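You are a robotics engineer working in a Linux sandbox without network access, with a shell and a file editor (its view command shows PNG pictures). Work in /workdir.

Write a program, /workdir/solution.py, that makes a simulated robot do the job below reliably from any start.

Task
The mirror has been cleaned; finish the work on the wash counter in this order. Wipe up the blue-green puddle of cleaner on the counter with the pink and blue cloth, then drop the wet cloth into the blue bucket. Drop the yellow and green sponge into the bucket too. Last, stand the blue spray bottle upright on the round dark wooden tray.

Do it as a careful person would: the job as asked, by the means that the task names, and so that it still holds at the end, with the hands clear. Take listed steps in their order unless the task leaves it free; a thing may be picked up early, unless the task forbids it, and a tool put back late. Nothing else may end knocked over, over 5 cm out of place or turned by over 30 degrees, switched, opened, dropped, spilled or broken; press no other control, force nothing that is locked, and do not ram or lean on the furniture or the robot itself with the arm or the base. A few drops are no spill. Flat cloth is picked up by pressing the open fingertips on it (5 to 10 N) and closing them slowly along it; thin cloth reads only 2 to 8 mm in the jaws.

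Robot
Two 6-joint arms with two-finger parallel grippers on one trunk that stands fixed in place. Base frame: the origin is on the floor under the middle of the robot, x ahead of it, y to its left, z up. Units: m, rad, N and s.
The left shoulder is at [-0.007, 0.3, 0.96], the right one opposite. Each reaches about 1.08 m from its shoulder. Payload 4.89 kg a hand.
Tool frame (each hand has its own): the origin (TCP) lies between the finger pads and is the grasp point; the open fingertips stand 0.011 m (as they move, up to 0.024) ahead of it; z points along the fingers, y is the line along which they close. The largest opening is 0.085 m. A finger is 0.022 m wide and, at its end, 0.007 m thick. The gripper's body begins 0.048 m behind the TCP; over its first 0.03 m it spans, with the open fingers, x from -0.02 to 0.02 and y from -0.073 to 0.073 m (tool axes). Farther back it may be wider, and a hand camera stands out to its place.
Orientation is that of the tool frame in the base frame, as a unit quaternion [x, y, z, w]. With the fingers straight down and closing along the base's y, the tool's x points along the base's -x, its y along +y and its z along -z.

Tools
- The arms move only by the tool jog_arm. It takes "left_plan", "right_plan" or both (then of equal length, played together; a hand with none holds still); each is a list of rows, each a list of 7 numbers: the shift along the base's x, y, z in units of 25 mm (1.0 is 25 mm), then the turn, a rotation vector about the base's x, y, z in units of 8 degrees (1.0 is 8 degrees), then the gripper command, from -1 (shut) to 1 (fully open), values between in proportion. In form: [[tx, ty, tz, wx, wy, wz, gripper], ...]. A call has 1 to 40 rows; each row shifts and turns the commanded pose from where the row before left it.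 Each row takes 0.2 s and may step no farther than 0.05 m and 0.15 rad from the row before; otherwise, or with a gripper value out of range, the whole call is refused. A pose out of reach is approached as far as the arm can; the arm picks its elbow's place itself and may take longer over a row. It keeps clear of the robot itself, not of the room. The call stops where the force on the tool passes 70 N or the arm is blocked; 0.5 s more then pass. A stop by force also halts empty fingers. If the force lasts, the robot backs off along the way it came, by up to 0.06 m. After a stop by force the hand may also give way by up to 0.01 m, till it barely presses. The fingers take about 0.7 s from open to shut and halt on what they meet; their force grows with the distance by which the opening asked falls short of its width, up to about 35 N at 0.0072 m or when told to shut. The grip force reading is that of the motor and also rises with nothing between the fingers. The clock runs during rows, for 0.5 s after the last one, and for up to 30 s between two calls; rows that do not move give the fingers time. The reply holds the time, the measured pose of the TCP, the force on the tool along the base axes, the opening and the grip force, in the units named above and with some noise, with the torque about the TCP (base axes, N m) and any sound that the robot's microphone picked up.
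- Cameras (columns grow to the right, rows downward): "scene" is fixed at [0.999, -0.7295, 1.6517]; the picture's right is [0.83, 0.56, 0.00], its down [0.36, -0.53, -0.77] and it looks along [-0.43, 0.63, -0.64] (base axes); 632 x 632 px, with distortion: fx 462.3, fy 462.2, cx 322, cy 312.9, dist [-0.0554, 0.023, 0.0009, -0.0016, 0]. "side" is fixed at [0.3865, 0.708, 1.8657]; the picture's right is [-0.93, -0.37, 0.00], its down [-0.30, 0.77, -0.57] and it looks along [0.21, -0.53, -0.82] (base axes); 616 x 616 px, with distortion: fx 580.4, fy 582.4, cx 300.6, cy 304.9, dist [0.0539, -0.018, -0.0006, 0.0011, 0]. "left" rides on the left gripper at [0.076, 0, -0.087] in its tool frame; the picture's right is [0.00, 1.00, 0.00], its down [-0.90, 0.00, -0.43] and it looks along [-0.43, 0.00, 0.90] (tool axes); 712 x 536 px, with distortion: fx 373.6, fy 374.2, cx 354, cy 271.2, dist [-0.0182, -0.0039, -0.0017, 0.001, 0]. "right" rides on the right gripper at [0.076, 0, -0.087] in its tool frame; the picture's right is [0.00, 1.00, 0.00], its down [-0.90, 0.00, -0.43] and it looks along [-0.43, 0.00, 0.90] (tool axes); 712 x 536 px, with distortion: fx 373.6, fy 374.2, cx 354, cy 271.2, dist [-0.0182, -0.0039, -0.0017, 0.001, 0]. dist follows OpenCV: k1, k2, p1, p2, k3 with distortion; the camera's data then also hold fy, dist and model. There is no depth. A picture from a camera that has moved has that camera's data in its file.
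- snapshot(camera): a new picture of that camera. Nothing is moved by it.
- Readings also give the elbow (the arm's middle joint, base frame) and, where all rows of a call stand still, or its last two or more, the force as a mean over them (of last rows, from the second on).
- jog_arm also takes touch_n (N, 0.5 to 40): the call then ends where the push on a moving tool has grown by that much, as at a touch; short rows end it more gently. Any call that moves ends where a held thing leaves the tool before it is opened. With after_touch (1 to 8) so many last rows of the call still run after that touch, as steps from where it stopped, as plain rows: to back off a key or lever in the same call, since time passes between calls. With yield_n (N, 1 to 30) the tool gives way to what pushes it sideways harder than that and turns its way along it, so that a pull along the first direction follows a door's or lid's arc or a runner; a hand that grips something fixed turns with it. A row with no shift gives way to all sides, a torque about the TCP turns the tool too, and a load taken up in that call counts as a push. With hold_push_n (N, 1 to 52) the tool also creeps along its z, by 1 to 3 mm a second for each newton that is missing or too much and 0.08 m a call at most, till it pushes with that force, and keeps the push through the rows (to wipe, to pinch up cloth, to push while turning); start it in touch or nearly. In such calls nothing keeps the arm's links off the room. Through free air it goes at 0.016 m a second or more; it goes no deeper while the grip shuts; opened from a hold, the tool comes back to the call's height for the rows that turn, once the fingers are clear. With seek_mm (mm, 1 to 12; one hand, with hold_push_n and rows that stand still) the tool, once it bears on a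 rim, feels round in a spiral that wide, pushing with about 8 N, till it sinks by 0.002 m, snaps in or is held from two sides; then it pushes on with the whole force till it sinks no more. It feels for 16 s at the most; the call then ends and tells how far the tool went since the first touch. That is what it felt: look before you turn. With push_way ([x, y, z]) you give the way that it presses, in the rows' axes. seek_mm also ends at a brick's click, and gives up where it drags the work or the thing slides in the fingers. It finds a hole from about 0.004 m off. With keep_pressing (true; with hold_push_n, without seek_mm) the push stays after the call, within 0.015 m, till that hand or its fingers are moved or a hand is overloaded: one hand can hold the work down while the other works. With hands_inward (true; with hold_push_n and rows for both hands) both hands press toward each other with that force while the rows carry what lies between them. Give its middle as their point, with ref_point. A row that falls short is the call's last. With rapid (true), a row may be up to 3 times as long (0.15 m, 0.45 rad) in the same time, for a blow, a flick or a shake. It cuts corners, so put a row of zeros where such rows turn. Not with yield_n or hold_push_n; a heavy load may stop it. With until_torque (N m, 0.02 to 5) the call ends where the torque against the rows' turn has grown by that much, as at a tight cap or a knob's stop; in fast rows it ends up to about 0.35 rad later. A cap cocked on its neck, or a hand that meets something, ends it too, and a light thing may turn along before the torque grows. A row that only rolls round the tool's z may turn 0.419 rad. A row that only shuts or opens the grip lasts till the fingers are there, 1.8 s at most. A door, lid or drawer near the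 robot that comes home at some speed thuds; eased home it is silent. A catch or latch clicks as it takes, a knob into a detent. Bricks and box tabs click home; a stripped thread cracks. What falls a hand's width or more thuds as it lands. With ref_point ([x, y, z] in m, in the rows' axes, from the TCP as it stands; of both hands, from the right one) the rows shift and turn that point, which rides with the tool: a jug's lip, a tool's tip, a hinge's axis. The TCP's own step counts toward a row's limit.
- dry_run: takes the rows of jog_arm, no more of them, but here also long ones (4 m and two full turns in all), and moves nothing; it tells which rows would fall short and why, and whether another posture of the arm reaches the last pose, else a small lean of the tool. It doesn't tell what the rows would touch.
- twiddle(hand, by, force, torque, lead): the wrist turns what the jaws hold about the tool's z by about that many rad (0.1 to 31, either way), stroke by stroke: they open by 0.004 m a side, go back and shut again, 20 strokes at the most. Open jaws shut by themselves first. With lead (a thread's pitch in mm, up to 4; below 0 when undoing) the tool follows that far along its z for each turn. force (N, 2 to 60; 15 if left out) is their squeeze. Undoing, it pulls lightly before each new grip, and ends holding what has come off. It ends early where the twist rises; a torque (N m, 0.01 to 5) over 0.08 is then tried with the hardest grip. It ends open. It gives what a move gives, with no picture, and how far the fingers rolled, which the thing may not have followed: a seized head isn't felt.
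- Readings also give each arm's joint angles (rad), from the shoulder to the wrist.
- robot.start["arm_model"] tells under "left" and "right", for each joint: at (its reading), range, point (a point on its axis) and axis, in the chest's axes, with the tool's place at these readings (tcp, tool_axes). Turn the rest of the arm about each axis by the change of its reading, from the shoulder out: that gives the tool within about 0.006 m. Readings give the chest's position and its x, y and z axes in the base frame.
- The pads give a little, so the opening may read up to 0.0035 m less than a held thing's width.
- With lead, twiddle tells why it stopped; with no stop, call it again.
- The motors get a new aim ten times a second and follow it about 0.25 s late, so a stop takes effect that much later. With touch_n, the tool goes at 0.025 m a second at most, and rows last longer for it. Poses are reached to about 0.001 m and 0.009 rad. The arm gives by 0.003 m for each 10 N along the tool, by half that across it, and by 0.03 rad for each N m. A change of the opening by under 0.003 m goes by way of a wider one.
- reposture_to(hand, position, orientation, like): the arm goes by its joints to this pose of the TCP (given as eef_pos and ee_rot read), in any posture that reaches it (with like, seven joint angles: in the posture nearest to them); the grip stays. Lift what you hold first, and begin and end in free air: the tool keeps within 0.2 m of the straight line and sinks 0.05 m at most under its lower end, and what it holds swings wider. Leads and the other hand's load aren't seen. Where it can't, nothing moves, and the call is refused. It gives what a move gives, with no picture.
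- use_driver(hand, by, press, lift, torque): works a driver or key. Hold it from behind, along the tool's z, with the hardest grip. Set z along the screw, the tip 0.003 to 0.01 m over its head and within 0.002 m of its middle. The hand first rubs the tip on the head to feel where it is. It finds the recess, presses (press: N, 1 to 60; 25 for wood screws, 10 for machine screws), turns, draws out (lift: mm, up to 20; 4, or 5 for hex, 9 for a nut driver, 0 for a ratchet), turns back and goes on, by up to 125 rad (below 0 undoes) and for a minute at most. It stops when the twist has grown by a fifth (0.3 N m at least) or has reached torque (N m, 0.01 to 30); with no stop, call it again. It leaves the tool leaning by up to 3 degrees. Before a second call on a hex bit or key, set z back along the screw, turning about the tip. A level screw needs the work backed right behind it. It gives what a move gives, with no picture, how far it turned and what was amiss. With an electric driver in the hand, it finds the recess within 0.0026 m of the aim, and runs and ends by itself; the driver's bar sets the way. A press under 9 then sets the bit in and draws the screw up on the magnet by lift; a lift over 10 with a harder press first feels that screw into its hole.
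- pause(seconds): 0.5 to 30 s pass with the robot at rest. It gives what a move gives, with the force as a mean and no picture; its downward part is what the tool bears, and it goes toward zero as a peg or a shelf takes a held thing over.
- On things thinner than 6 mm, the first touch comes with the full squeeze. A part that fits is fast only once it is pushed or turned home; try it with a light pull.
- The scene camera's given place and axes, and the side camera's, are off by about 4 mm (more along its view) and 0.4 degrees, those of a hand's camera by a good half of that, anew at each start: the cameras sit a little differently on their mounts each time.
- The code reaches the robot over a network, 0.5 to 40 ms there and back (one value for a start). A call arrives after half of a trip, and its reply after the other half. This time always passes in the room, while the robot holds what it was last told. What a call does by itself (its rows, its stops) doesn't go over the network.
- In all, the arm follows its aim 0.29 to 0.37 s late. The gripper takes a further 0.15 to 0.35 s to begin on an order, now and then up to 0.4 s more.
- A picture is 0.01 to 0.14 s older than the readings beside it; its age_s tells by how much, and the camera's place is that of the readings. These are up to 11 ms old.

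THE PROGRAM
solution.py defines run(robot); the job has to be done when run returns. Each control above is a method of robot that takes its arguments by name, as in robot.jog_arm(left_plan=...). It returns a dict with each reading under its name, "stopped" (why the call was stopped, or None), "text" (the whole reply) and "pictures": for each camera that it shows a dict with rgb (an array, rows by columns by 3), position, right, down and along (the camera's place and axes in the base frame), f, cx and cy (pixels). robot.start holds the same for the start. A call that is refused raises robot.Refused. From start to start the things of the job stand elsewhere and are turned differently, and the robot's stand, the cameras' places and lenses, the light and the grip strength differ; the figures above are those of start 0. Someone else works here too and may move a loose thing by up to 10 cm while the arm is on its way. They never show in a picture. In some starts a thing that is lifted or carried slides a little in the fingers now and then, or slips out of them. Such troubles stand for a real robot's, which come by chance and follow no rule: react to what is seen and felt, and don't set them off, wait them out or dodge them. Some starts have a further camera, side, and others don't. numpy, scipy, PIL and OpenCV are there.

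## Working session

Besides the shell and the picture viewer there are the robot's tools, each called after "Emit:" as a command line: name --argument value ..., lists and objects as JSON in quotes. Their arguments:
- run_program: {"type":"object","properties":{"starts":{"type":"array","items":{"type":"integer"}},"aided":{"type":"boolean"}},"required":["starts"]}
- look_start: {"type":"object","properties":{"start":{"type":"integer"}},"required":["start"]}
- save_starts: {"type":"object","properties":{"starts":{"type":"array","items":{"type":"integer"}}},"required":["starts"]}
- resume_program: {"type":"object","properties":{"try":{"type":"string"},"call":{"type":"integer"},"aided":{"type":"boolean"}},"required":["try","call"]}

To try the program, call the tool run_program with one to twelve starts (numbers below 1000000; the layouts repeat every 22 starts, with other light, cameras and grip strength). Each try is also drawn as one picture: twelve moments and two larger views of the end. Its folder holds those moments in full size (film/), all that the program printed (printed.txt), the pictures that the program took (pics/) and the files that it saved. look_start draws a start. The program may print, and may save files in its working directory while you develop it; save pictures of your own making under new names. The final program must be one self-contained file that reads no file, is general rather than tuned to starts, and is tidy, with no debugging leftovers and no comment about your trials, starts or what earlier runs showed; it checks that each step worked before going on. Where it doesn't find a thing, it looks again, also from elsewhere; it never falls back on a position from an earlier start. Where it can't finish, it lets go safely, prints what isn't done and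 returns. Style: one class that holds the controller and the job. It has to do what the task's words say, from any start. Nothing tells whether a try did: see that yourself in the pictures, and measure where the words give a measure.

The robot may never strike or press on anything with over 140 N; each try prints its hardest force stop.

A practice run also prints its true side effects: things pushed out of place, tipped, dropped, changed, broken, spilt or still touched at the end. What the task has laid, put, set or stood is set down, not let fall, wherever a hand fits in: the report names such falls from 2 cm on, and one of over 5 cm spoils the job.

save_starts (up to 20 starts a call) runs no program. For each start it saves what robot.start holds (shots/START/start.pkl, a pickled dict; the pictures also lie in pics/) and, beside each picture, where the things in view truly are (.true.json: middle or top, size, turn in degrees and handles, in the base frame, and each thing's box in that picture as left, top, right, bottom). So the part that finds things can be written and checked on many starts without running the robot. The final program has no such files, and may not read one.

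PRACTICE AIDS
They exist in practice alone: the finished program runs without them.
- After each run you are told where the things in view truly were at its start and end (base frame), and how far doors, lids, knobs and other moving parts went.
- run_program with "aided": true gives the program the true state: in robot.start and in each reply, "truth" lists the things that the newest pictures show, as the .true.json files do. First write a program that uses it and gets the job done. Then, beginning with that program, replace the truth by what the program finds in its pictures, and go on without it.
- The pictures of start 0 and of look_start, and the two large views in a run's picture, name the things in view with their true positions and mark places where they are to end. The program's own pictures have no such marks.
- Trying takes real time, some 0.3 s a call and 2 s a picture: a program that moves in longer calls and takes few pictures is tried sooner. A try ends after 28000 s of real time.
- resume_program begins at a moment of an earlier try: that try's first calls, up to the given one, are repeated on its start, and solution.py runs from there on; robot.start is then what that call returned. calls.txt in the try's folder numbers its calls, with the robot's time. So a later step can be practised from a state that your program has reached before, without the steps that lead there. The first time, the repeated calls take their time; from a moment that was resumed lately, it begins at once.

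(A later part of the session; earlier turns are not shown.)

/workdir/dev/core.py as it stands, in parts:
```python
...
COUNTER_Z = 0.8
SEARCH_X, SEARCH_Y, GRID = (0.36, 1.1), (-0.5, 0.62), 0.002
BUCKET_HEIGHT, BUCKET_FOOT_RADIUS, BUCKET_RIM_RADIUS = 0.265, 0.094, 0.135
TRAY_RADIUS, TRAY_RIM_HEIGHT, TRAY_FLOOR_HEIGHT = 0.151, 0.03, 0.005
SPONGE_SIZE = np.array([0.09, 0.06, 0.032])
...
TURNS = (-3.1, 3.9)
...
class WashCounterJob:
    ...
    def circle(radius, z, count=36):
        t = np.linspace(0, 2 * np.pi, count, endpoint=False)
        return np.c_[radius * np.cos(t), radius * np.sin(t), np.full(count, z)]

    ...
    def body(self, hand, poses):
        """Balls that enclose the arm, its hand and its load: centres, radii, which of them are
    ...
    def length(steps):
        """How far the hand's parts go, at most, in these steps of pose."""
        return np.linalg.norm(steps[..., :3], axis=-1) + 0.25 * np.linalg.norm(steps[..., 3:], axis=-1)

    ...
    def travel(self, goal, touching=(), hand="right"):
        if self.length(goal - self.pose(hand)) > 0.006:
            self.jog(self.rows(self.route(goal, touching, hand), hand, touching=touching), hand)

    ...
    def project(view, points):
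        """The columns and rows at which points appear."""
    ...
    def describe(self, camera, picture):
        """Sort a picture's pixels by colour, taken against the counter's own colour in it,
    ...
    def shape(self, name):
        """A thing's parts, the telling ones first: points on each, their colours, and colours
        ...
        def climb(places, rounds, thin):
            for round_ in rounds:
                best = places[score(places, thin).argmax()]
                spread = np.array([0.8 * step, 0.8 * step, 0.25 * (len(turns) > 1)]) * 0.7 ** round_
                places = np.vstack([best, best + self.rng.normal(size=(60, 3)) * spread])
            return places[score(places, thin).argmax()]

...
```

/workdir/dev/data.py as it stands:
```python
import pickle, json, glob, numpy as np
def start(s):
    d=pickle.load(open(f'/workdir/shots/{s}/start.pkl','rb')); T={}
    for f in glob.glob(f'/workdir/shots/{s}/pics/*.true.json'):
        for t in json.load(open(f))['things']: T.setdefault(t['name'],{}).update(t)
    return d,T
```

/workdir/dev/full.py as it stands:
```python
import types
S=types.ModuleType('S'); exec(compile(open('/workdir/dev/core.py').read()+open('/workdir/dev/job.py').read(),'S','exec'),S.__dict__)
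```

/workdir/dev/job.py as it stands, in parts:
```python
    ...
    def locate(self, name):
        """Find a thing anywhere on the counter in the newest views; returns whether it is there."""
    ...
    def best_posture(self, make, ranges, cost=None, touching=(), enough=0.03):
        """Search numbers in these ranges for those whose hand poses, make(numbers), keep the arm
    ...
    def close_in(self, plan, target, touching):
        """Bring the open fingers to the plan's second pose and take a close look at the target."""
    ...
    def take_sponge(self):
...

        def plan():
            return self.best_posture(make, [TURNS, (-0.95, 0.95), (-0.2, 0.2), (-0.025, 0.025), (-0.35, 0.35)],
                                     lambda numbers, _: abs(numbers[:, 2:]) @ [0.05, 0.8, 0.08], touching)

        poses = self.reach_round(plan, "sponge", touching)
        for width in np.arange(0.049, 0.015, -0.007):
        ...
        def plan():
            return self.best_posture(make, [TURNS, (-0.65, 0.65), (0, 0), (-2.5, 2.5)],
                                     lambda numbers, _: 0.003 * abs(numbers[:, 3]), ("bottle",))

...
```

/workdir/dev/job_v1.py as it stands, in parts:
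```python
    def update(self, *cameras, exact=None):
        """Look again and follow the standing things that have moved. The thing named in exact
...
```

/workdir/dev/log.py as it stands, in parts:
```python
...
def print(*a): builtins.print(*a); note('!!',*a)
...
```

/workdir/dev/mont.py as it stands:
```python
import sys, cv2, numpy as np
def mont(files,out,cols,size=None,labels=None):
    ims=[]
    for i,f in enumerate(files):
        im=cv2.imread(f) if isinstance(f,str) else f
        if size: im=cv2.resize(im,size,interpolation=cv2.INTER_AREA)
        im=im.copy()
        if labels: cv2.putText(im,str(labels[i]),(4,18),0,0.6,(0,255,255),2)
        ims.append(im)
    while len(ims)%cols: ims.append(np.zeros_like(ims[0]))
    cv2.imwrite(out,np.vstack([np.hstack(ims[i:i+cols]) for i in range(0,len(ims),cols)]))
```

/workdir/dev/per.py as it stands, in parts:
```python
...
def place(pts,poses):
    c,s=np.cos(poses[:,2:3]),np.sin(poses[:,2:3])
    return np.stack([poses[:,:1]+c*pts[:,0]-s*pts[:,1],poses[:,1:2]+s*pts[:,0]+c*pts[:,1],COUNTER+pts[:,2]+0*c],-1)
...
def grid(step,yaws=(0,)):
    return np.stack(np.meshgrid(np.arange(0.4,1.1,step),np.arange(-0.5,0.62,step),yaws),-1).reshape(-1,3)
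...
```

View /workdir/view/a.png

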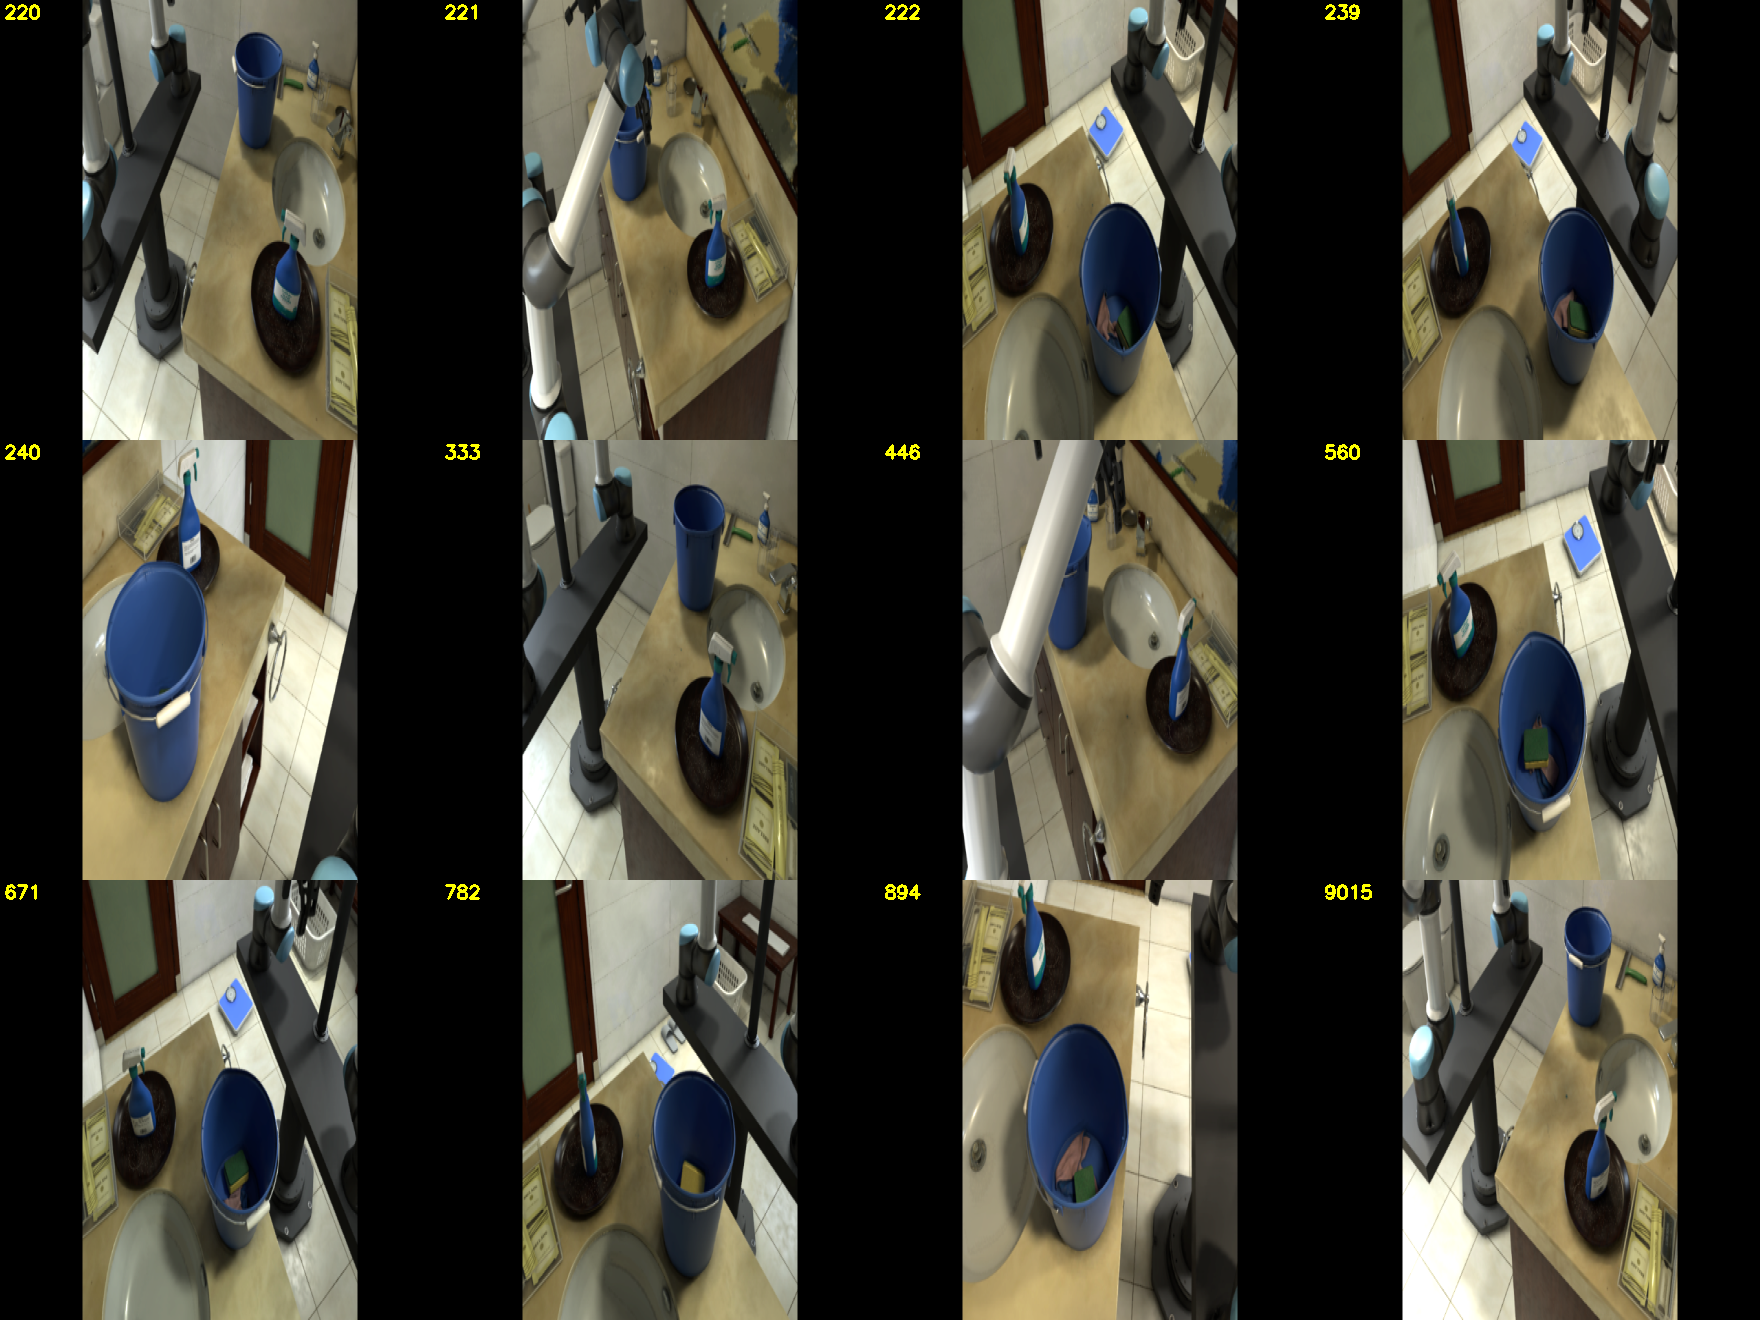

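```bash
cd /workdir; python - <<'E'
import ast,re,collections
src=open('solution.py').read(); t=ast.parse(src)
names=collections.Counter(re.findall(r'[A-Za-z_]\w*',src))
defs=[n.name for n in ast.walk(t) if isinstance(n,ast.FunctionDef)]+[x.id for n in t.body if isinstance(n,ast.Assign) for x in ast.walk(n.targets[0]) if isinstance(x,ast.Name)]
print('unused:',[d for d in defs if names[d]<2])
for f in ast.walk(t):
    if isinstance(f,ast.FunctionDef):
        st={x.id for x in ast.walk(f) if isinstance(x,ast.Name) and isinstance(x.ctx,ast.Store)}|{a.arg for a in f.args.args}
        ld={x.id for x in ast.walk(f) if isinstance(x,ast.Name) and isinstance(x.ctx,ast.Load)}
        u=st-ld-{'_','self'}
        if u: print(f.name,u)
print(max(map(len,src.split('\n'))),sum(len(l)>120 for l in src.split('\n')))
for i,l in enumerate(src.split('\n')):
    if len(l)>120: print(i+1,len(l),l)
E
```

```text
unused: ['__init__', 'TRAY_FLOOR_HEIGHT']
125 10
54 121         self.grid = np.stack(np.meshgrid(np.arange(*SEARCH_X, GRID), np.arange(*SEARCH_Y, GRID), COUNTER_Z), -1)[:, :, 0]
344 121         counter = ~hidden & (abs(spot[..., 0] - 0.75) < 0.33) & (abs(spot[..., 1] - 0.15) < 0.5) & (coarse[..., 2] > 3.3)
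407 121         body = np.vstack([self.circle(1, z, 13) * [np.interp(z, [0.1, 0.115, 0.14, 0.185], [0.052, 0.049, 0.036, 0.013]),
412 121         trigger = [(x, y, z) for x, z in ((-0.037, 0.236), (-0.041, 0.222), (-0.042, 0.208)) for y in (-0.004, 0, 0.004)]
413 121         head = [(x, y, z) for x in np.linspace(-0.042, 0.026, 9) for y in (-0.011, 0.011) for z in (0.247, 0.258, 0.268)]
487 122             peaks += [climb(half, range(4), 2) for half in (seeds[seeds[:, 2] < 3], seeds[seeds[:, 2] >= 3]) if len(half)]
575 125         missing = [name for name in ("bucket", "tray", "bottle", "sponge", "cloth") if name not in self.binned | {self.held}]
710 121         poses = self.close_in(lambda: self.best_posture(make, [TURNS, (-0.95, 0.95)], None, touching), "cloth", touching)
771 121             return 0.15 * (squares < (radii[:, None] + 0.02) ** 2).any(1).mean(1) + 0.08 * self.length(poses[:, 0] - now)
773 122         self.travel(self.best_posture(make, [(0, 1), (0.03, 0.35), (-1, 1), (-0.6, 0.6), (-0.6, 0.6)], cost, (), 0.04)[0])
```

```bash
cd /workdir/dev; cat > t_stay.py <<'E'
"""top-down views of the counter at each survey, to see whether things were moved"""
import sys,glob,json,pickle,cv2,numpy as np
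from full import S
from mont import mont
J=S.WashCounterJob
def load(p):
    d=json.load(open(p[:-4]+'.json'))
    v={k:np.array(d[k],float) for k in('position','right','down','along','dist')}; v.update({k:d[k] for k in('f','fy','cx','cy')}); v['p']=p; return v
ims=[];labs=[]
for run in sys.argv[1:]:
    R=[load(p) for p in sorted(glob.glob(f'/workdir/runs/{run}/pics/*_right.png'))]
    R=[v for v in R if np.linalg.norm(v['position']-R[1]['position'])<0.01]
    out=[]
    for v in R[:2]+R[-2:-1]:
        xs,ys=np.meshgrid(np.linspace(0.85,0.38,260),np.linspace(0.06,-0.41,260),indexing='ij')
        im=cv2.remap(cv2.imread(v['p']),*J.project(v,np.dstack([xs,ys,0*xs+0.8])),cv2.INTER_CUBIC)
        ims.append(np.clip(im*1.3,0,255).astype(np.uint8)); labs.append(run.split('start')[1]+' '+v['p'][-13:-10])
mont(ims,'/workdir/view/a.png',9,size=(210,210),labels=labs)
E
python t_stay.py $(cd ../runs; ls -d 014_*)
```

```text
(no output)
```

View /workdir/view/a.png

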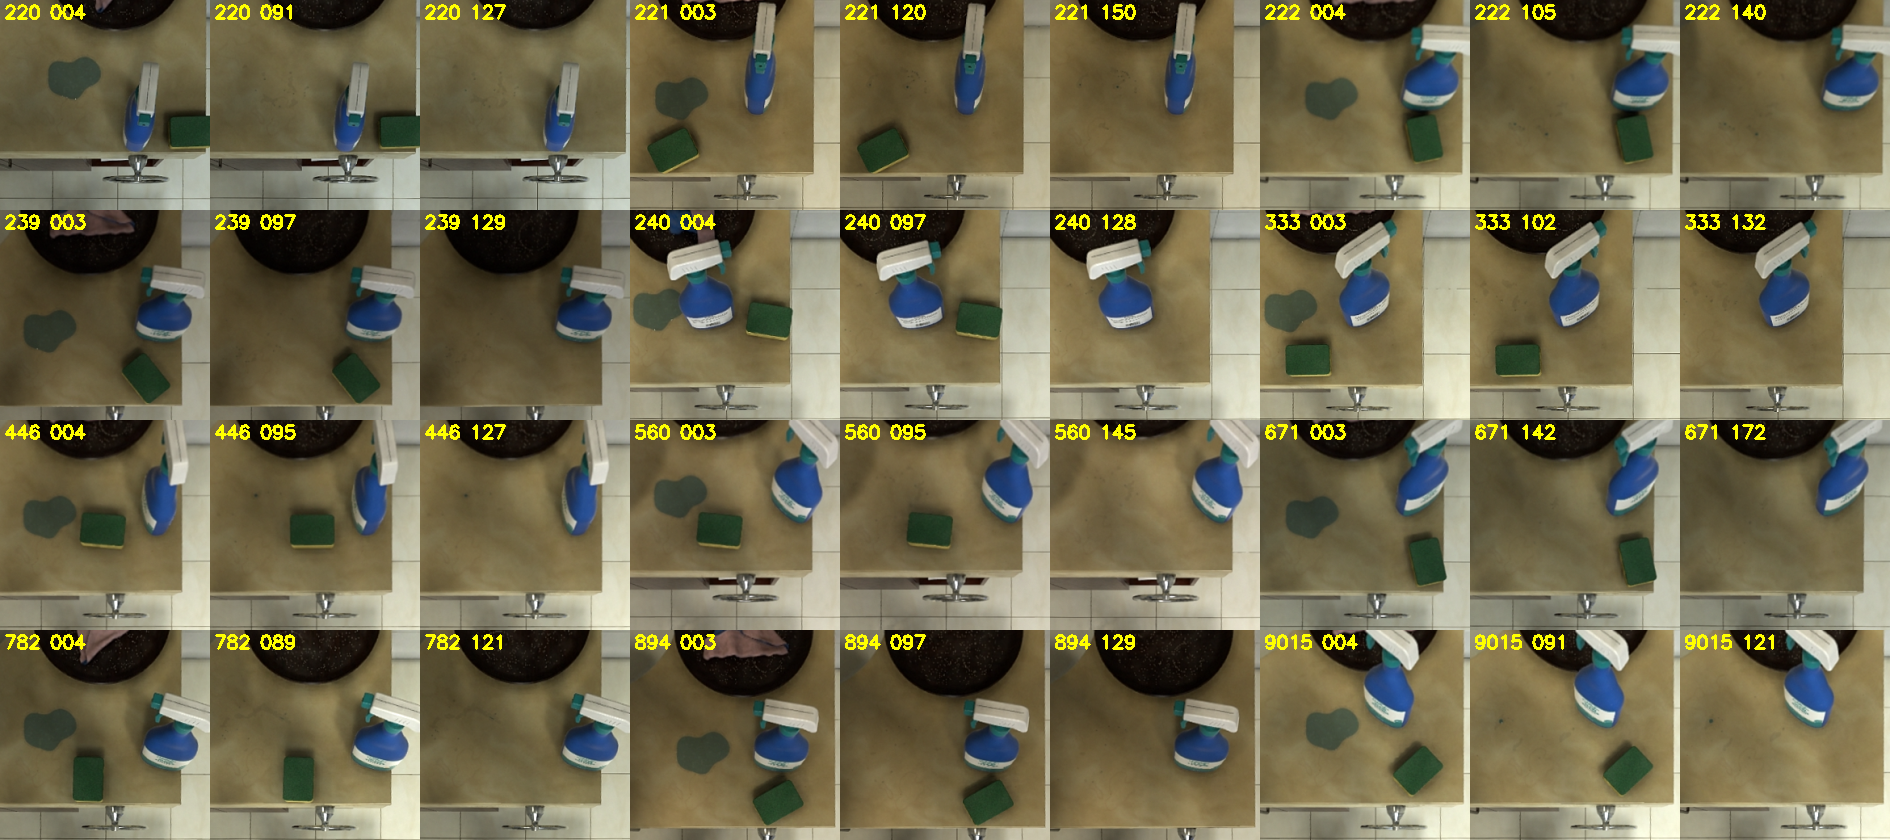

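```bash
cd /workdir/dev; cp core.py core_v3.py; cp job.py job_v3.py; python - <<'E'
def sub(f,pairs):
    s=open(f).read()
    for a,b in pairs:
        assert s.count(a)==1,a
        s=s.replace(a,b)
    open(f,'w').write(s)
sub('core.py',[
("TRAY_RADIUS, TRAY_RIM_HEIGHT, TRAY_FLOOR_HEIGHT = 0.151, 0.03, 0.005","TRAY_RADIUS, TRAY_RIM_HEIGHT = 0.151, 0.03"),
("""        self.grid = np.stack(np.meshgrid(np.arange(*SEARCH_X, GRID), np.arange(*SEARCH_Y, GRID), COUNTER_Z), -1)[:, :, 0]
""","""        xs, ys = np.meshgrid(np.arange(*SEARCH_X, GRID), np.arange(*SEARCH_Y, GRID))
        self.grid = np.dstack([xs, ys, np.full(xs.shape, COUNTER_Z)])
"""),
("""        counter = ~hidden & (abs(spot[..., 0] - 0.75) < 0.33) & (abs(spot[..., 1] - 0.15) < 0.5) & (coarse[..., 2] > 3.3)
""","""        counter = ~hidden & (abs(spot[..., :2] - [0.75, 0.15]) < [0.33, 0.5]).all(-1) & (coarse[..., 2] > 3.3)
"""),
("""        body = np.vstack([self.circle(1, z, 13) * [np.interp(z, [0.1, 0.115, 0.14, 0.185], [0.052, 0.049, 0.036, 0.013]),
                                                   np.interp(z, [0.1, 0.14, 0.185], [0.028, 0.023, 0.013]), 1]
                          for z in np.arange(0.008, 0.205, 0.016)])
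""","""        body = np.vstack([self.circle(1, z, 13) for z in np.arange(0.008, 0.205, 0.016)])
        body[:, 0] *= np.interp(body[:, 2], [0.1, 0.115, 0.14, 0.185], [0.052, 0.049, 0.036, 0.013])
        body[:, 1] *= np.interp(body[:, 2], [0.1, 0.14, 0.185], [0.028, 0.023, 0.013])
"""),
("""(-0.042, 0.208)) for y in (-0.004, 0, 0.004)]""","""(-0.042, 0.208))
                   for y in (-0.004, 0, 0.004)]"""),
("""for y in (-0.011, 0.011) for z in (0.247, 0.258, 0.268)]""","""for y in (-0.011, 0.011)
                for z in (0.247, 0.258, 0.268)]"""),
("""            peaks += [climb(half, range(4), 2) for half in (seeds[seeds[:, 2] < 3], seeds[seeds[:, 2] >= 3]) if len(half)]
""","""            halves = seeds[seeds[:, 2] < 3], seeds[seeds[:, 2] >= 3]
            peaks += [climb(half, range(4), 2) for half in halves if len(half)]
""")])
sub('job.py',[
("""        missing = [name for name in ("bucket", "tray", "bottle", "sponge", "cloth") if name not in self.binned | {self.held}]
""","""        taken = self.binned | {self.held}
        missing = [name for name in ("bucket", "tray", "bottle", "sponge", "cloth") if name not in taken]
"""),
("""        poses = self.close_in(lambda: self.best_posture(make, [TURNS, (-0.95, 0.95)], None, touching), "cloth", touching)
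""","""        def plan():
            return self.best_posture(make, [TURNS, (-0.95, 0.95)], None, touching)

        poses = self.close_in(plan, "cloth", touching)
"""),
("""            return 0.15 * (squares < (radii[:, None] + 0.02) ** 2).any(1).mean(1) + 0.08 * self.length(poses[:, 0] - now)
""","""            blocked = (squares < (radii[:, None] + 0.02) ** 2).any(1)
            return 0.15 * blocked.mean(1) + 0.08 * self.length(poses[:, 0] - now)
"""),
("""        self.travel(self.best_posture(make, [(0, 1), (0.03, 0.35), (-1, 1), (-0.6, 0.6), (-0.6, 0.6)], cost, (), 0.04)[0])
""","""        ranges = [(0, 1), (0.03, 0.35), (-1, 1), (-0.6, 0.6), (-0.6, 0.6)]
        self.travel(self.best_posture(make, ranges, cost, (), 0.04)[0])
""")])
E
export OMP_NUM_THREADS=1; cat core.py job.py > ../solution.py; awk 'length>120' ../solution.py | wc -l
python - <<'E'
import types,numpy as np
from data import start
def mod(p):
    m=types.ModuleType('m'); exec(open(p).read(),m.__dict__); return m
A,B=mod('final_012.py'),mod('../solution.py')
for s in (3,1007,5030):
    d,T=start(s); out=[]
    for M in (A,B):
        j=M.WashCounterJob(types.SimpleNamespace(start=d))
        for cams in (('right','left','scene','side'),('right','left','scene')):
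            j.views=[j.describe(c,d['pictures'][c]) for c in cams]
            r=[j.locate(n) for n in ('bucket','tray','bottle','sponge','cloth','puddle')]
            out.append(np.r_[r,np.concatenate(list(j.place.values())),j.cloth,j.wet.sum(),j.grid.sum()])
    print(s,'same' if np.allclose(out[0],out[2]) and np.allclose(out[1],out[3]) else 'DIFFERENT', 'without side camera found:',out[3][:6].all(), np.abs(out[2][6:18]-out[3][6:18]).max().round(3))
E
python t_mock.py 0 7 125 142
```

```text
0
3 same without side camera found: True 0.002
1007 same without side camera found: True 0.038
5030 same without side camera found: True 0.017
0 sim 152 cloth 60 cpu 27 take_clot 32 rubbing_p 22 inspect_c 85 bucket_po 24 take_spon 31 take_bott 30 stand_bot 29 wipes 4 The job is done.|
7 sim 143 cloth 59 cpu 25 take_clot 30 rubbing_p 19 inspect_c 41 bucket_po 17 take_spon 34 take_bott 30 stand_bot 31 wipes 4 The job is done.|
125 sim 150 cloth 62 cpu 25 take_clot 55 rubbing_p 22 inspect_c 46 bucket_po 22 take_spon 34 take_bott 30 stand_bot 52 wipes 4 The job is done.|
142 sim 142 cloth 56 cpu 26 take_clot 30 rubbing_p 23 inspect_c 73 bucket_po 15 take_spon 34 take_bott 36 stand_bot 134 wipes 4 The job is done.|
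```

Emit:
run_program --starts '[33004,44247,6827,271598,17103,880013,12225,200018,66084,462483,2716,688900]'

```text
start 33004: the program ran to its end; ended at 271 s after 135 calls; force stops 0; side effects: none; picture: runs/015_start33004/film.png
truly, at the start (base frame, m): cleaning cloth middle [0.872, -0.154, 0.817]; bucket middle [0.601, 0.381, 0.932], turned 41.0 degrees; sponge middle [0.616, -0.251, 0.816]; glass cleaner spray middle [0.67, -0.125, 0.935], turned -95.0 degrees; round tray top [0.878, -0.154, 0.805], turned -89.0 degrees; glass cleaner spray trigger middle [0.673, -0.088, 1.025], turned to -0.0 degrees (shut 0.0, open 20.0); bucket handle middle [0.688, 0.28, 1.038], turned to 93.0 degrees (shut 93.0, open -93.0)
truly, at the end (base frame, m): cleaning cloth middle [0.592, 0.366, 0.814]; bucket middle [0.601, 0.381, 0.932], turned 41.0 degrees; sponge middle [0.567, 0.356, 0.838]; glass cleaner spray middle [0.877, -0.149, 0.94], turned -113.0 degrees; round tray top [0.878, -0.154, 0.805], turned -89.0 degrees
truly, parts that move: glass cleaner spray trigger turns from 0 (shut) to 20 (open) degrees: -0 at the start, -0 to -0 on the way, -0 at the end; bucket handle turns from 93 (shut) to -93 (open) degrees: 93 at the start, 93 to 93 on the way, 93 at the end; amenity box lid turns from 0 (shut) to 100 (open) degrees: -0 at the start, -0 to -0 on the way, -0 at the end; towel ring turns from 0 (shut) to 100 (open) degrees: 0 at the start, 0 to 0 on the way, 0 at the end
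While trying to stand the spray on the tray: the bottle is not in the fingers
The job is done.

start 44247: the program ran to its end; ended at 266 s after 126 calls; force stops 0; side effects: none; picture: runs/015_start44247/film.png
truly, at the start (base frame, m): cleaning cloth middle [0.936, -0.146, 0.818]; bucket middle [0.669, 0.303, 0.932], turned 163.0 degrees; sponge middle [0.574, -0.138, 0.816]; glass cleaner spray middle [0.573, -0.292, 0.935], turned -89.0 degrees; round tray top [0.942, -0.145, 0.805], turned -90.0 degrees; glass cleaner spray trigger middle [0.572, -0.255, 1.025], turned to -0.0 degrees (shut 0.0, open 20.0)
truly, at the end (base frame, m): cleaning cloth middle [0.657, 0.271, 0.816]; bucket middle [0.669, 0.303, 0.932], turned 163.0 degrees; sponge middle [0.632, 0.311, 0.839]; glass cleaner spray middle [0.953, -0.149, 0.94], turned -148.0 degrees; round tray top [0.942, -0.145, 0.805], turned -90.0 degrees
truly, parts that move: glass cleaner spray trigger turns from 0 (shut) to 20 (open) degrees: -0 at the start, -0 to -0 on the way, -0 at the end; amenity box lid turns from 0 (shut) to 100 (open) degrees: -0 at the start, -0 to -0 on the way, -0 at the end; basin stopper slides from 0 (shut) to 13 (open) mm: 13 at the start, 13 to 13 on the way, 13 at the end; towel ring turns from 0 (shut) to 100 (open) degrees: 0 at the start, 0 to 0 on the way, 0 at the end; bucket handle turns from 93 (shut) to -93 (open) degrees: 93 at the start, 93 to 93 on the way, 93 at the end
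The job is done.

start 6827: the program ran to its end; ended at 247 s after 121 calls; force stops 0; side effects: none; picture: runs/015_start6827/film.png
truly, at the start (base frame, m): cleaning cloth middle [0.909, -0.241, 0.817]; bucket middle [0.678, 0.173, 0.932], turned -148.0 degrees; sponge middle [0.551, -0.307, 0.816]; glass cleaner spray middle [0.672, -0.224, 0.935], turned 114.0 degrees; round tray top [0.909, -0.235, 0.805], turned -5.0 degrees; bucket handle middle [0.607, 0.285, 1.038], turned to 93.0 degrees (shut 93.0, open -93.0); glass cleaner spray trigger middle [0.687, -0.258, 1.025], turned to -0.0 degrees (shut 0.0, open 20.0)
truly, at the end (base frame, m): cleaning cloth middle [0.677, 0.157, 0.815]; bucket middle [0.678, 0.173, 0.932], turned -148.0 degrees; sponge middle [0.656, 0.175, 0.843]; glass cleaner spray middle [0.911, -0.237, 0.94], turned 149.0 degrees
truly, parts that move: bucket handle turns from 93 (shut) to -93 (open) degrees: 93 at the start, 93 to 93 on the way, 93 at the end; glass cleaner spray trigger turns from 0 (shut) to 20 (open) degrees: -0 at the start, -0 to -0 on the way, -0 at the end; amenity box lid turns from 0 (shut) to 100 (open) degrees: -0 at the start, -0 to -0 on the way, -0 at the end; towel ring turns from 0 (shut) to 100 (open) degrees: 0 at the start, 0 to 0 on the way, 0 at the end
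The job is done.

start 271598: the program ran to its end; ended at 259 s after 128 calls; force stops 0; side effects: none; picture: runs/015_start271598/film.png
truly, at the start (base frame, m): cleaning cloth middle [0.869, -0.154, 0.817]; bucket middle [0.613, 0.22, 0.932], turned -118.0 degrees; sponge middle [0.521, -0.245, 0.816]; glass cleaner spray middle [0.647, -0.172, 0.935], turned 93.0 degrees; round tray top [0.875, -0.154, 0.805], turned -88.0 degrees; bucket handle middle [0.496, 0.283, 1.038], turned to 93.0 degrees (shut 93.0, open -93.0); glass cleaner spray trigger middle [0.649, -0.209, 1.025], turned to -0.0 degrees (shut 0.0, open 20.0)
truly, at the end (base frame, m): cleaning cloth middle [0.62, 0.216, 0.818]; bucket middle [0.613, 0.22, 0.932], turned -118.0 degrees; glass cleaner spray middle [0.873, -0.165, 0.94], turned 64.0 degrees; round tray top [0.875, -0.154, 0.805], turned -88.0 degrees; bucket handle middle [0.496, 0.283, 1.038], turned to 93.0 degrees (shut 93.0, open -93.0)
truly, parts that move: bucket handle turns from 93 (shut) to -93 (open) degrees: 93 at the start, 93 to 93 on the way, 93 at the end; glass cleaner spray trigger turns from 0 (shut) to 20 (open) degrees: -0 at the start, -0 to -0 on the way, -0 at the end; amenity box lid turns from 0 (shut) to 100 (open) degrees: -0 at the start, -0 to -0 on the way, -0 at the end; towel ring turns from 0 (shut) to 100 (open) degrees: 0 at the start, 0 to 0 on the way, 0 at the end
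The job is done.

start 17103: the program ran to its end; ended at 263 s after 129 calls; force stops 0; side effects: none; picture: runs/015_start17103/film.png
truly, at the start (base frame, m): cleaning cloth middle [0.88, -0.11, 0.817]; bucket middle [0.593, 0.341, 0.932], turned -95.0 degrees; sponge middle [0.644, -0.171, 0.816]; glass cleaner spray middle [0.656, -0.296, 0.935], turned 131.0 degrees; round tray top [0.88, -0.116, 0.805], turned 179.0 degrees; bucket handle middle [0.461, 0.352, 1.038], turned to 93.0 degrees (shut 93.0, open -93.0)
truly, at the end (base frame, m): cleaning cloth middle [0.59, 0.319, 0.813]; bucket middle [0.593, 0.341, 0.932], turned -95.0 degrees; sponge middle [0.585, 0.297, 0.841]; glass cleaner spray middle [0.88, -0.117, 0.94], turned 164.0 degrees; round tray top [0.88, -0.116, 0.805], turned 179.0 degrees; bucket handle middle [0.461, 0.352, 1.038], turned to 93.0 degrees (shut 93.0, open -93.0)
truly, parts that move: bucket handle turns from 93 (shut) to -93 (open) degrees: 93 at the start, 93 to 93 on the way, 93 at the end; glass cleaner spray trigger turns from 0 (shut) to 20 (open) degrees: -0 at the start, -0 to -0 on the way, -0 at the end; amenity box lid turns from 0 (shut) to 100 (open) degrees: -0 at the start, -0 to -0 on the way, -0 at the end; basin stopper slides from 0 (shut) to 13 (open) mm: 13 at the start, 13 to 13 on the way, 13 at the end; towel ring turns from 0 (shut) to 100 (open) degrees: 0 at the start, 0 to 0 on the way, 0 at the end
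The job is done.

start 880013: the program ran to its end; ended at 260 s after 133 calls; force stops 0; side effects: none; picture: runs/015_start880013/film.png
truly, at the start (base frame, m): cleaning cloth middle [0.836, -0.146, 0.818]; bucket middle [0.589, 0.188, 0.932], turned -174.0 degrees; sponge middle [0.449, -0.273, 0.816]; glass cleaner spray middle [0.583, -0.168, 0.935], turned 152.0 degrees; round tray top [0.842, -0.145, 0.805], turned -90.0 degrees; bucket handle middle [0.575, 0.32, 1.038], turned to 93.0 degrees (shut 93.0, open -93.0); glass cleaner spray trigger middle [0.616, -0.186, 1.025], turned to -0.0 degrees (shut 0.0, open 20.0)
truly, at the end (base frame, m): cleaning cloth middle [0.593, 0.193, 0.818]; bucket middle [0.589, 0.188, 0.932], turned -174.0 degrees; sponge middle [0.586, 0.191, 0.852]; glass cleaner spray middle [0.846, -0.145, 0.94], turned 152.0 degrees; round tray top [0.842, -0.145, 0.805], turned -90.0 degrees
truly, parts that move: bucket handle turns from 93 (shut) to -93 (open) degrees: 93 at the start, 93 to 93 on the way, 93 at the end; glass cleaner spray trigger turns from 0 (shut) to 20 (open) degrees: -0 at the start, -0 to -0 on the way, -0 at the end; amenity box lid turns from 0 (shut) to 100 (open) degrees: -0 at the start, -0 to -0 on the way, -0 at the end; basin stopper slides from 0 (shut) to 13 (open) mm: 13 at the start, 13 to 13 on the way, 13 at the end; towel ring turns from 0 (shut) to 100 (open) degrees: 0 at the start, 0 to 0 on the way, 0 at the end
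The job is done.

start 12225: the program ran to its end; ended at 309 s after 152 calls; force stops 0; side effects: none; picture: runs/015_start12225/film.png
truly, at the start (base frame, m): cleaning cloth middle [0.902, -0.184, 0.817]; bucket middle [0.657, 0.372, 0.932], turned -133.0 degrees; sponge middle [0.569, -0.314, 0.816]; glass cleaner spray middle [0.639, -0.201, 0.935], turned -6.0 degrees; round tray top [0.902, -0.19, 0.805], turned 179.0 degrees; glass cleaner spray trigger middle [0.602, -0.197, 1.025], turned to -0.0 degrees (shut 0.0, open 20.0)
truly, at the end (base frame, m): cleaning cloth middle [0.669, 0.352, 0.819]; bucket middle [0.657, 0.372, 0.932], turned -133.0 degrees; sponge middle [0.629, 0.401, 0.826]; glass cleaner spray middle [0.898, -0.195, 0.94], turned -5.0 degrees; round tray top [0.902, -0.19, 0.805], turned 179.0 degrees
truly, parts that move: glass cleaner spray trigger turns from 0 (shut) to 20 (open) degrees: -0 at the start, -0 to -0 on the way, -0 at the end; amenity box lid turns from 0 (shut) to 100 (open) degrees: -0 at the start, -0 to -0 on the way, -0 at the end; basin stopper slides from 0 (shut) to 13 (open) mm: 13 at the start, 13 to 13 on the way, 13 at the end; towel ring turns from 0 (shut) to 100 (open) degrees: 0 at the start, 0 to 0 on the way, 0 at the end; bucket handle turns from 93 (shut) to -93 (open) degrees: 93 at the start, 93 to 93 on the way, 93 at the end
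The job is done.

start 200018: the program ran to its end; ended at 215 s after 106 calls; force stops 0; side effects: none; picture: runs/015_start200018/film.png
truly, at the start (base frame, m): cleaning cloth middle [0.886, -0.279, 0.817]; bucket middle [0.664, 0.318, 0.932], turned -62.0 degrees; sponge middle [0.55, -0.172, 0.816]; glass cleaner spray middle [0.554, -0.299, 0.935], turned -113.0 degrees; round tray top [0.892, -0.279, 0.805], turned -89.0 degrees; bucket handle middle [0.547, 0.256, 1.038], turned to 93.0 degrees (shut 93.0, open -93.0); glass cleaner spray trigger middle [0.568, -0.265, 1.025], turned to -0.0 degrees (shut 0.0, open 20.0)
truly, at the end (base frame, m): cleaning cloth middle [0.654, 0.314, 0.815]; bucket middle [0.664, 0.318, 0.932], turned -62.0 degrees; sponge middle [0.637, 0.346, 0.836]; glass cleaner spray middle [0.894, -0.271, 0.94], turned -112.0 degrees; round tray top [0.892, -0.279, 0.805], turned -89.0 degrees; bucket handle middle [0.547, 0.256, 1.038], turned to 93.0 degrees (shut 93.0, open -93.0)
truly, parts that move: bucket handle turns from 93 (shut) to -93 (open) degrees: 93 at the start, 93 to 93 on the way, 93 at the end; glass cleaner spray trigger turns from 0 (shut) to 20 (open) degrees: -0 at the start, -0 to -0 on the way, -0 at the end; amenity box lid turns from 0 (shut) to 100 (open) degrees: -0 at the start, -0 to -0 on the way, -0 at the end; towel ring turns from 0 (shut) to 100 (open) degrees: 0 at the start, 0 to 0 on the way, 0 at the end
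The job is done.

start 66084: the program ran to its end; ended at 239 s after 123 calls; force stops 0; side effects: none; picture: runs/015_start66084/film.png
truly, at the start (base frame, m): cleaning cloth middle [0.881, -0.092, 0.817]; bucket middle [0.611, 0.366, 0.932], turned 68.0 degrees; sponge middle [0.519, -0.059, 0.816]; glass cleaner spray middle [0.539, -0.23, 0.935], turned 53.0 degrees; round tray top [0.881, -0.086, 0.805], turned 0.0 degrees; glass cleaner spray trigger middle [0.517, -0.259, 1.025], turned to -0.0 degrees (shut 0.0, open 20.0)
truly, at the end (base frame, m): cleaning cloth middle [0.622, 0.347, 0.815]; bucket middle [0.611, 0.366, 0.932], turned 68.0 degrees; sponge middle [0.583, 0.405, 0.837]; glass cleaner spray middle [0.874, -0.089, 0.94], turned 53.0 degrees; round tray top [0.881, -0.086, 0.805], turned 0.0 degrees
truly, parts that move: glass cleaner spray trigger turns from 0 (shut) to 20 (open) degrees: -0 at the start, -0 to -0 on the way, -0 at the end; amenity box lid turns from 0 (shut) to 100 (open) degrees: -0 at the start, -0 to -0 on the way, -0 at the end; basin stopper slides from 0 (shut) to 13 (open) mm: 13 at the start, 13 to 13 on the way, 13 at the end; towel ring turns from 0 (shut) to 100 (open) degrees: 0 at the start, 0 to 0 on the way, 0 at the end; bucket handle turns from 93 (shut) to -93 (open) degrees: 93 at the start, 93 to 93 on the way, 93 at the end
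The job is done.

start 462483: the program ran to its end; ended at 261 s after 127 calls; force stops 0; side effects: none; picture: runs/015_start462483/film.png
truly, at the start (base frame, m): cleaning cloth middle [0.886, -0.195, 0.818]; bucket middle [0.614, 0.324, 0.932], turned -53.0 degrees; sponge middle [0.508, -0.036, 0.816]; glass cleaner spray middle [0.673, -0.264, 0.935], turned -73.0 degrees; round tray top [0.892, -0.195, 0.805], turned -90.0 degrees; bucket handle middle [0.508, 0.245, 1.038], turned to 93.0 degrees (shut 93.0, open -93.0); glass cleaner spray trigger middle [0.663, -0.229, 1.025], turned to -0.0 degrees (shut 0.0, open 20.0)
truly, at the end (base frame, m): cleaning cloth middle [0.604, 0.318, 0.812]; bucket middle [0.614, 0.324, 0.932], turned -53.0 degrees; sponge middle [0.571, 0.322, 0.834]; glass cleaner spray middle [0.887, -0.198, 0.94], turned -36.0 degrees; round tray top [0.892, -0.195, 0.805], turned -90.0 degrees; bucket handle middle [0.508, 0.245, 1.038], turned to 93.0 degrees (shut 93.0, open -93.0)
truly, parts that move: bucket handle turns from 93 (shut) to -93 (open) degrees: 93 at the start, 93 to 93 on the way, 93 at the end; glass cleaner spray trigger turns from 0 (shut) to 20 (open) degrees: -0 at the start, -0 to -0 on the way, -0 at the end; amenity box lid turns from 0 (shut) to 100 (open) degrees: -0 at the start, -0 to -0 on the way, -0 at the end; towel ring turns from 0 (shut) to 100 (open) degrees: 0 at the start, 0 to 0 on the way, 0 at the end; right cupboard door turns from 0 (shut) to 100 (open) degrees: 0 at the start, 0 to 0 on the way, 0 at the end
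The job is done.

start 2716: the program ran to its end; ended at 265 s after 127 calls; force stops 0; side effects: none; picture: runs/015_start2716/film.png
truly, at the start (base frame, m): cleaning cloth middle [0.936, -0.146, 0.818]; bucket middle [0.672, 0.232, 0.932], turned -178.0 degrees; sponge middle [0.596, -0.143, 0.816]; glass cleaner spray middle [0.663, -0.299, 0.935], turned -132.0 degrees; round tray top [0.942, -0.145, 0.805], turned -90.0 degrees; bucket handle middle [0.668, 0.364, 1.038], turned to 93.0 degrees (shut 93.0, open -93.0)
truly, at the end (base frame, m): cleaning cloth middle [0.671, 0.207, 0.817]; bucket middle [0.672, 0.232, 0.932], turned -178.0 degrees; sponge middle [0.712, 0.21, 0.84]; glass cleaner spray middle [0.951, -0.144, 0.94], turned -147.0 degrees; round tray top [0.942, -0.145, 0.805], turned -90.0 degrees
truly, parts that move: bucket handle turns from 93 (shut) to -93 (open) degrees: 93 at the start, 93 to 93 on the way, 93 at the end; glass cleaner spray trigger turns from 0 (shut) to 20 (open) degrees: -0 at the start, -0 to -0 on the way, -0 at the end; amenity box lid turns from 0 (shut) to 100 (open) degrees: -0 at the start, -0 to -0 on the way, -0 at the end; basin stopper slides from 0 (shut) to 13 (open) mm: 13 at the start, 13 to 13 on the way, 13 at the end; towel ring turns from 0 (shut) to 100 (open) degrees: 0 at the start, 0 to 0 on the way, 0 at the end
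The job is done.

start 688900: the program ran to its end; ended at 245 s after 121 calls; force stops 0; side effects: none; picture: runs/015_start688900/film.png
truly, at the start (base frame, m): cleaning cloth middle [0.836, -0.195, 0.818]; bucket middle [0.557, 0.232, 0.932], turned 81.0 degrees; sponge middle [0.463, -0.268, 0.816]; glass cleaner spray middle [0.564, -0.266, 0.935], turned -98.0 degrees; round tray top [0.842, -0.195, 0.805], turned -90.0 degrees; glass cleaner spray trigger middle [0.57, -0.229, 1.025], turned to -0.0 degrees (shut 0.0, open 20.0); bucket handle middle [0.688, 0.211, 1.038], turned to 93.0 degrees (shut 93.0, open -93.0)
truly, at the end (base frame, m): cleaning cloth middle [0.565, 0.214, 0.814]; bucket middle [0.557, 0.232, 0.932], turned 81.0 degrees; sponge middle [0.607, 0.276, 0.839]; glass cleaner spray middle [0.84, -0.192, 0.94], turned -98.0 degrees; round tray top [0.842, -0.195, 0.805], turned -90.0 degrees
truly, parts that move: glass cleaner spray trigger turns from 0 (shut) to 20 (open) degrees: -0 at the start, -0 to -0 on the way, -0 at the end; bucket handle turns from 93 (shut) to -93 (open) degrees: 93 at the start, 93 to 93 on the way, 93 at the end; amenity box lid turns from 0 (shut) to 100 (open) degrees: -0 at the start, -0 to -0 on the way, -0 at the end; basin stopper slides from 0 (shut) to 13 (open) mm: 13 at the start, 13 to 13 on the way, 13 at the end; towel ring turns from 0 (shut) to 100 (open) degrees: 0 at the start, 0 to 0 on the way, 0 at the end
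The job is done.
```

```bash
cd /workdir/dev; python t_end.py $(cd ../runs; ls -d 015_*); tail -32 ../runs/015_start33004/calls.txt | tr '\n' ';'; ls ../runs/015_start33004/pics/*_right.png | sed 's/.*\///' | tail -12 | tr '\n' ' '; python - <<'E'
import glob,cv2,numpy as np
from mont import mont
ims=[];labs=[]
for r in sorted(glob.glob('/workdir/runs/015_*')):
    im=cv2.imread(sorted(glob.glob(r+'/film/*.png'))[-1]); h,w=im.shape[:2]; im=im[:,(w-h)//2:(w+h)//2]
    ims.append(np.clip(im*1.4,0,255).astype(np.uint8)); labs.append(r.split('start')[1])
for p in sorted(glob.glob('/workdir/runs/015_start33004/pics/*_right.png'))[-10:-4]:
    im=cv2.imread(p); im=cv2.copyMakeBorder(im,88,88,0,0,cv2.BORDER_CONSTANT); ims.append(np.clip(im*1.4,0,255).astype(np.uint8)); labs.append('33004 '+p[-13:-10])
mont(ims,'/workdir/view/c.png',6,size=(320,320),labels=labs)
E
```

```text
104 213.1 s snapshot;105 217.5 s jog_arm;106 217.5 s snapshot;107 220.9 s jog_arm;108 223.0 s jog_arm;109 224.5 s jog_arm;110 229.2 s jog_arm;111 231.6 s jog_arm;112 231.7 s snapshot;113 231.8 s snapshot;114 238.9 s jog_arm;115 238.9 s snapshot;116 239.0 s snapshot;117 239.1 s snapshot;118 239.3 s snapshot;119 243.4 s jog_arm;120 243.4 s snapshot;121 247.8 s jog_arm;122 247.8 s snapshot;123 252.0 s jog_arm;124 253.5 s jog_arm;125 257.3 s jog_arm;126 257.3 s snapshot;127 257.4 s snapshot;128 257.6 s snapshot;129 257.7 s snapshot;130 261.1 s jog_arm;131 264.4 s jog_arm;132 266.1 s jog_arm;133 271.1 s jog_arm;134 271.1 s snapshot;135 271.3 s snapshot;108_right.png 115_right.png 119_right.png 123_right.png 128_right.png 130_right.png 137_right.png 141_right.png 146_right.png 148_right.png 153_right.png 162_right.png 
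```

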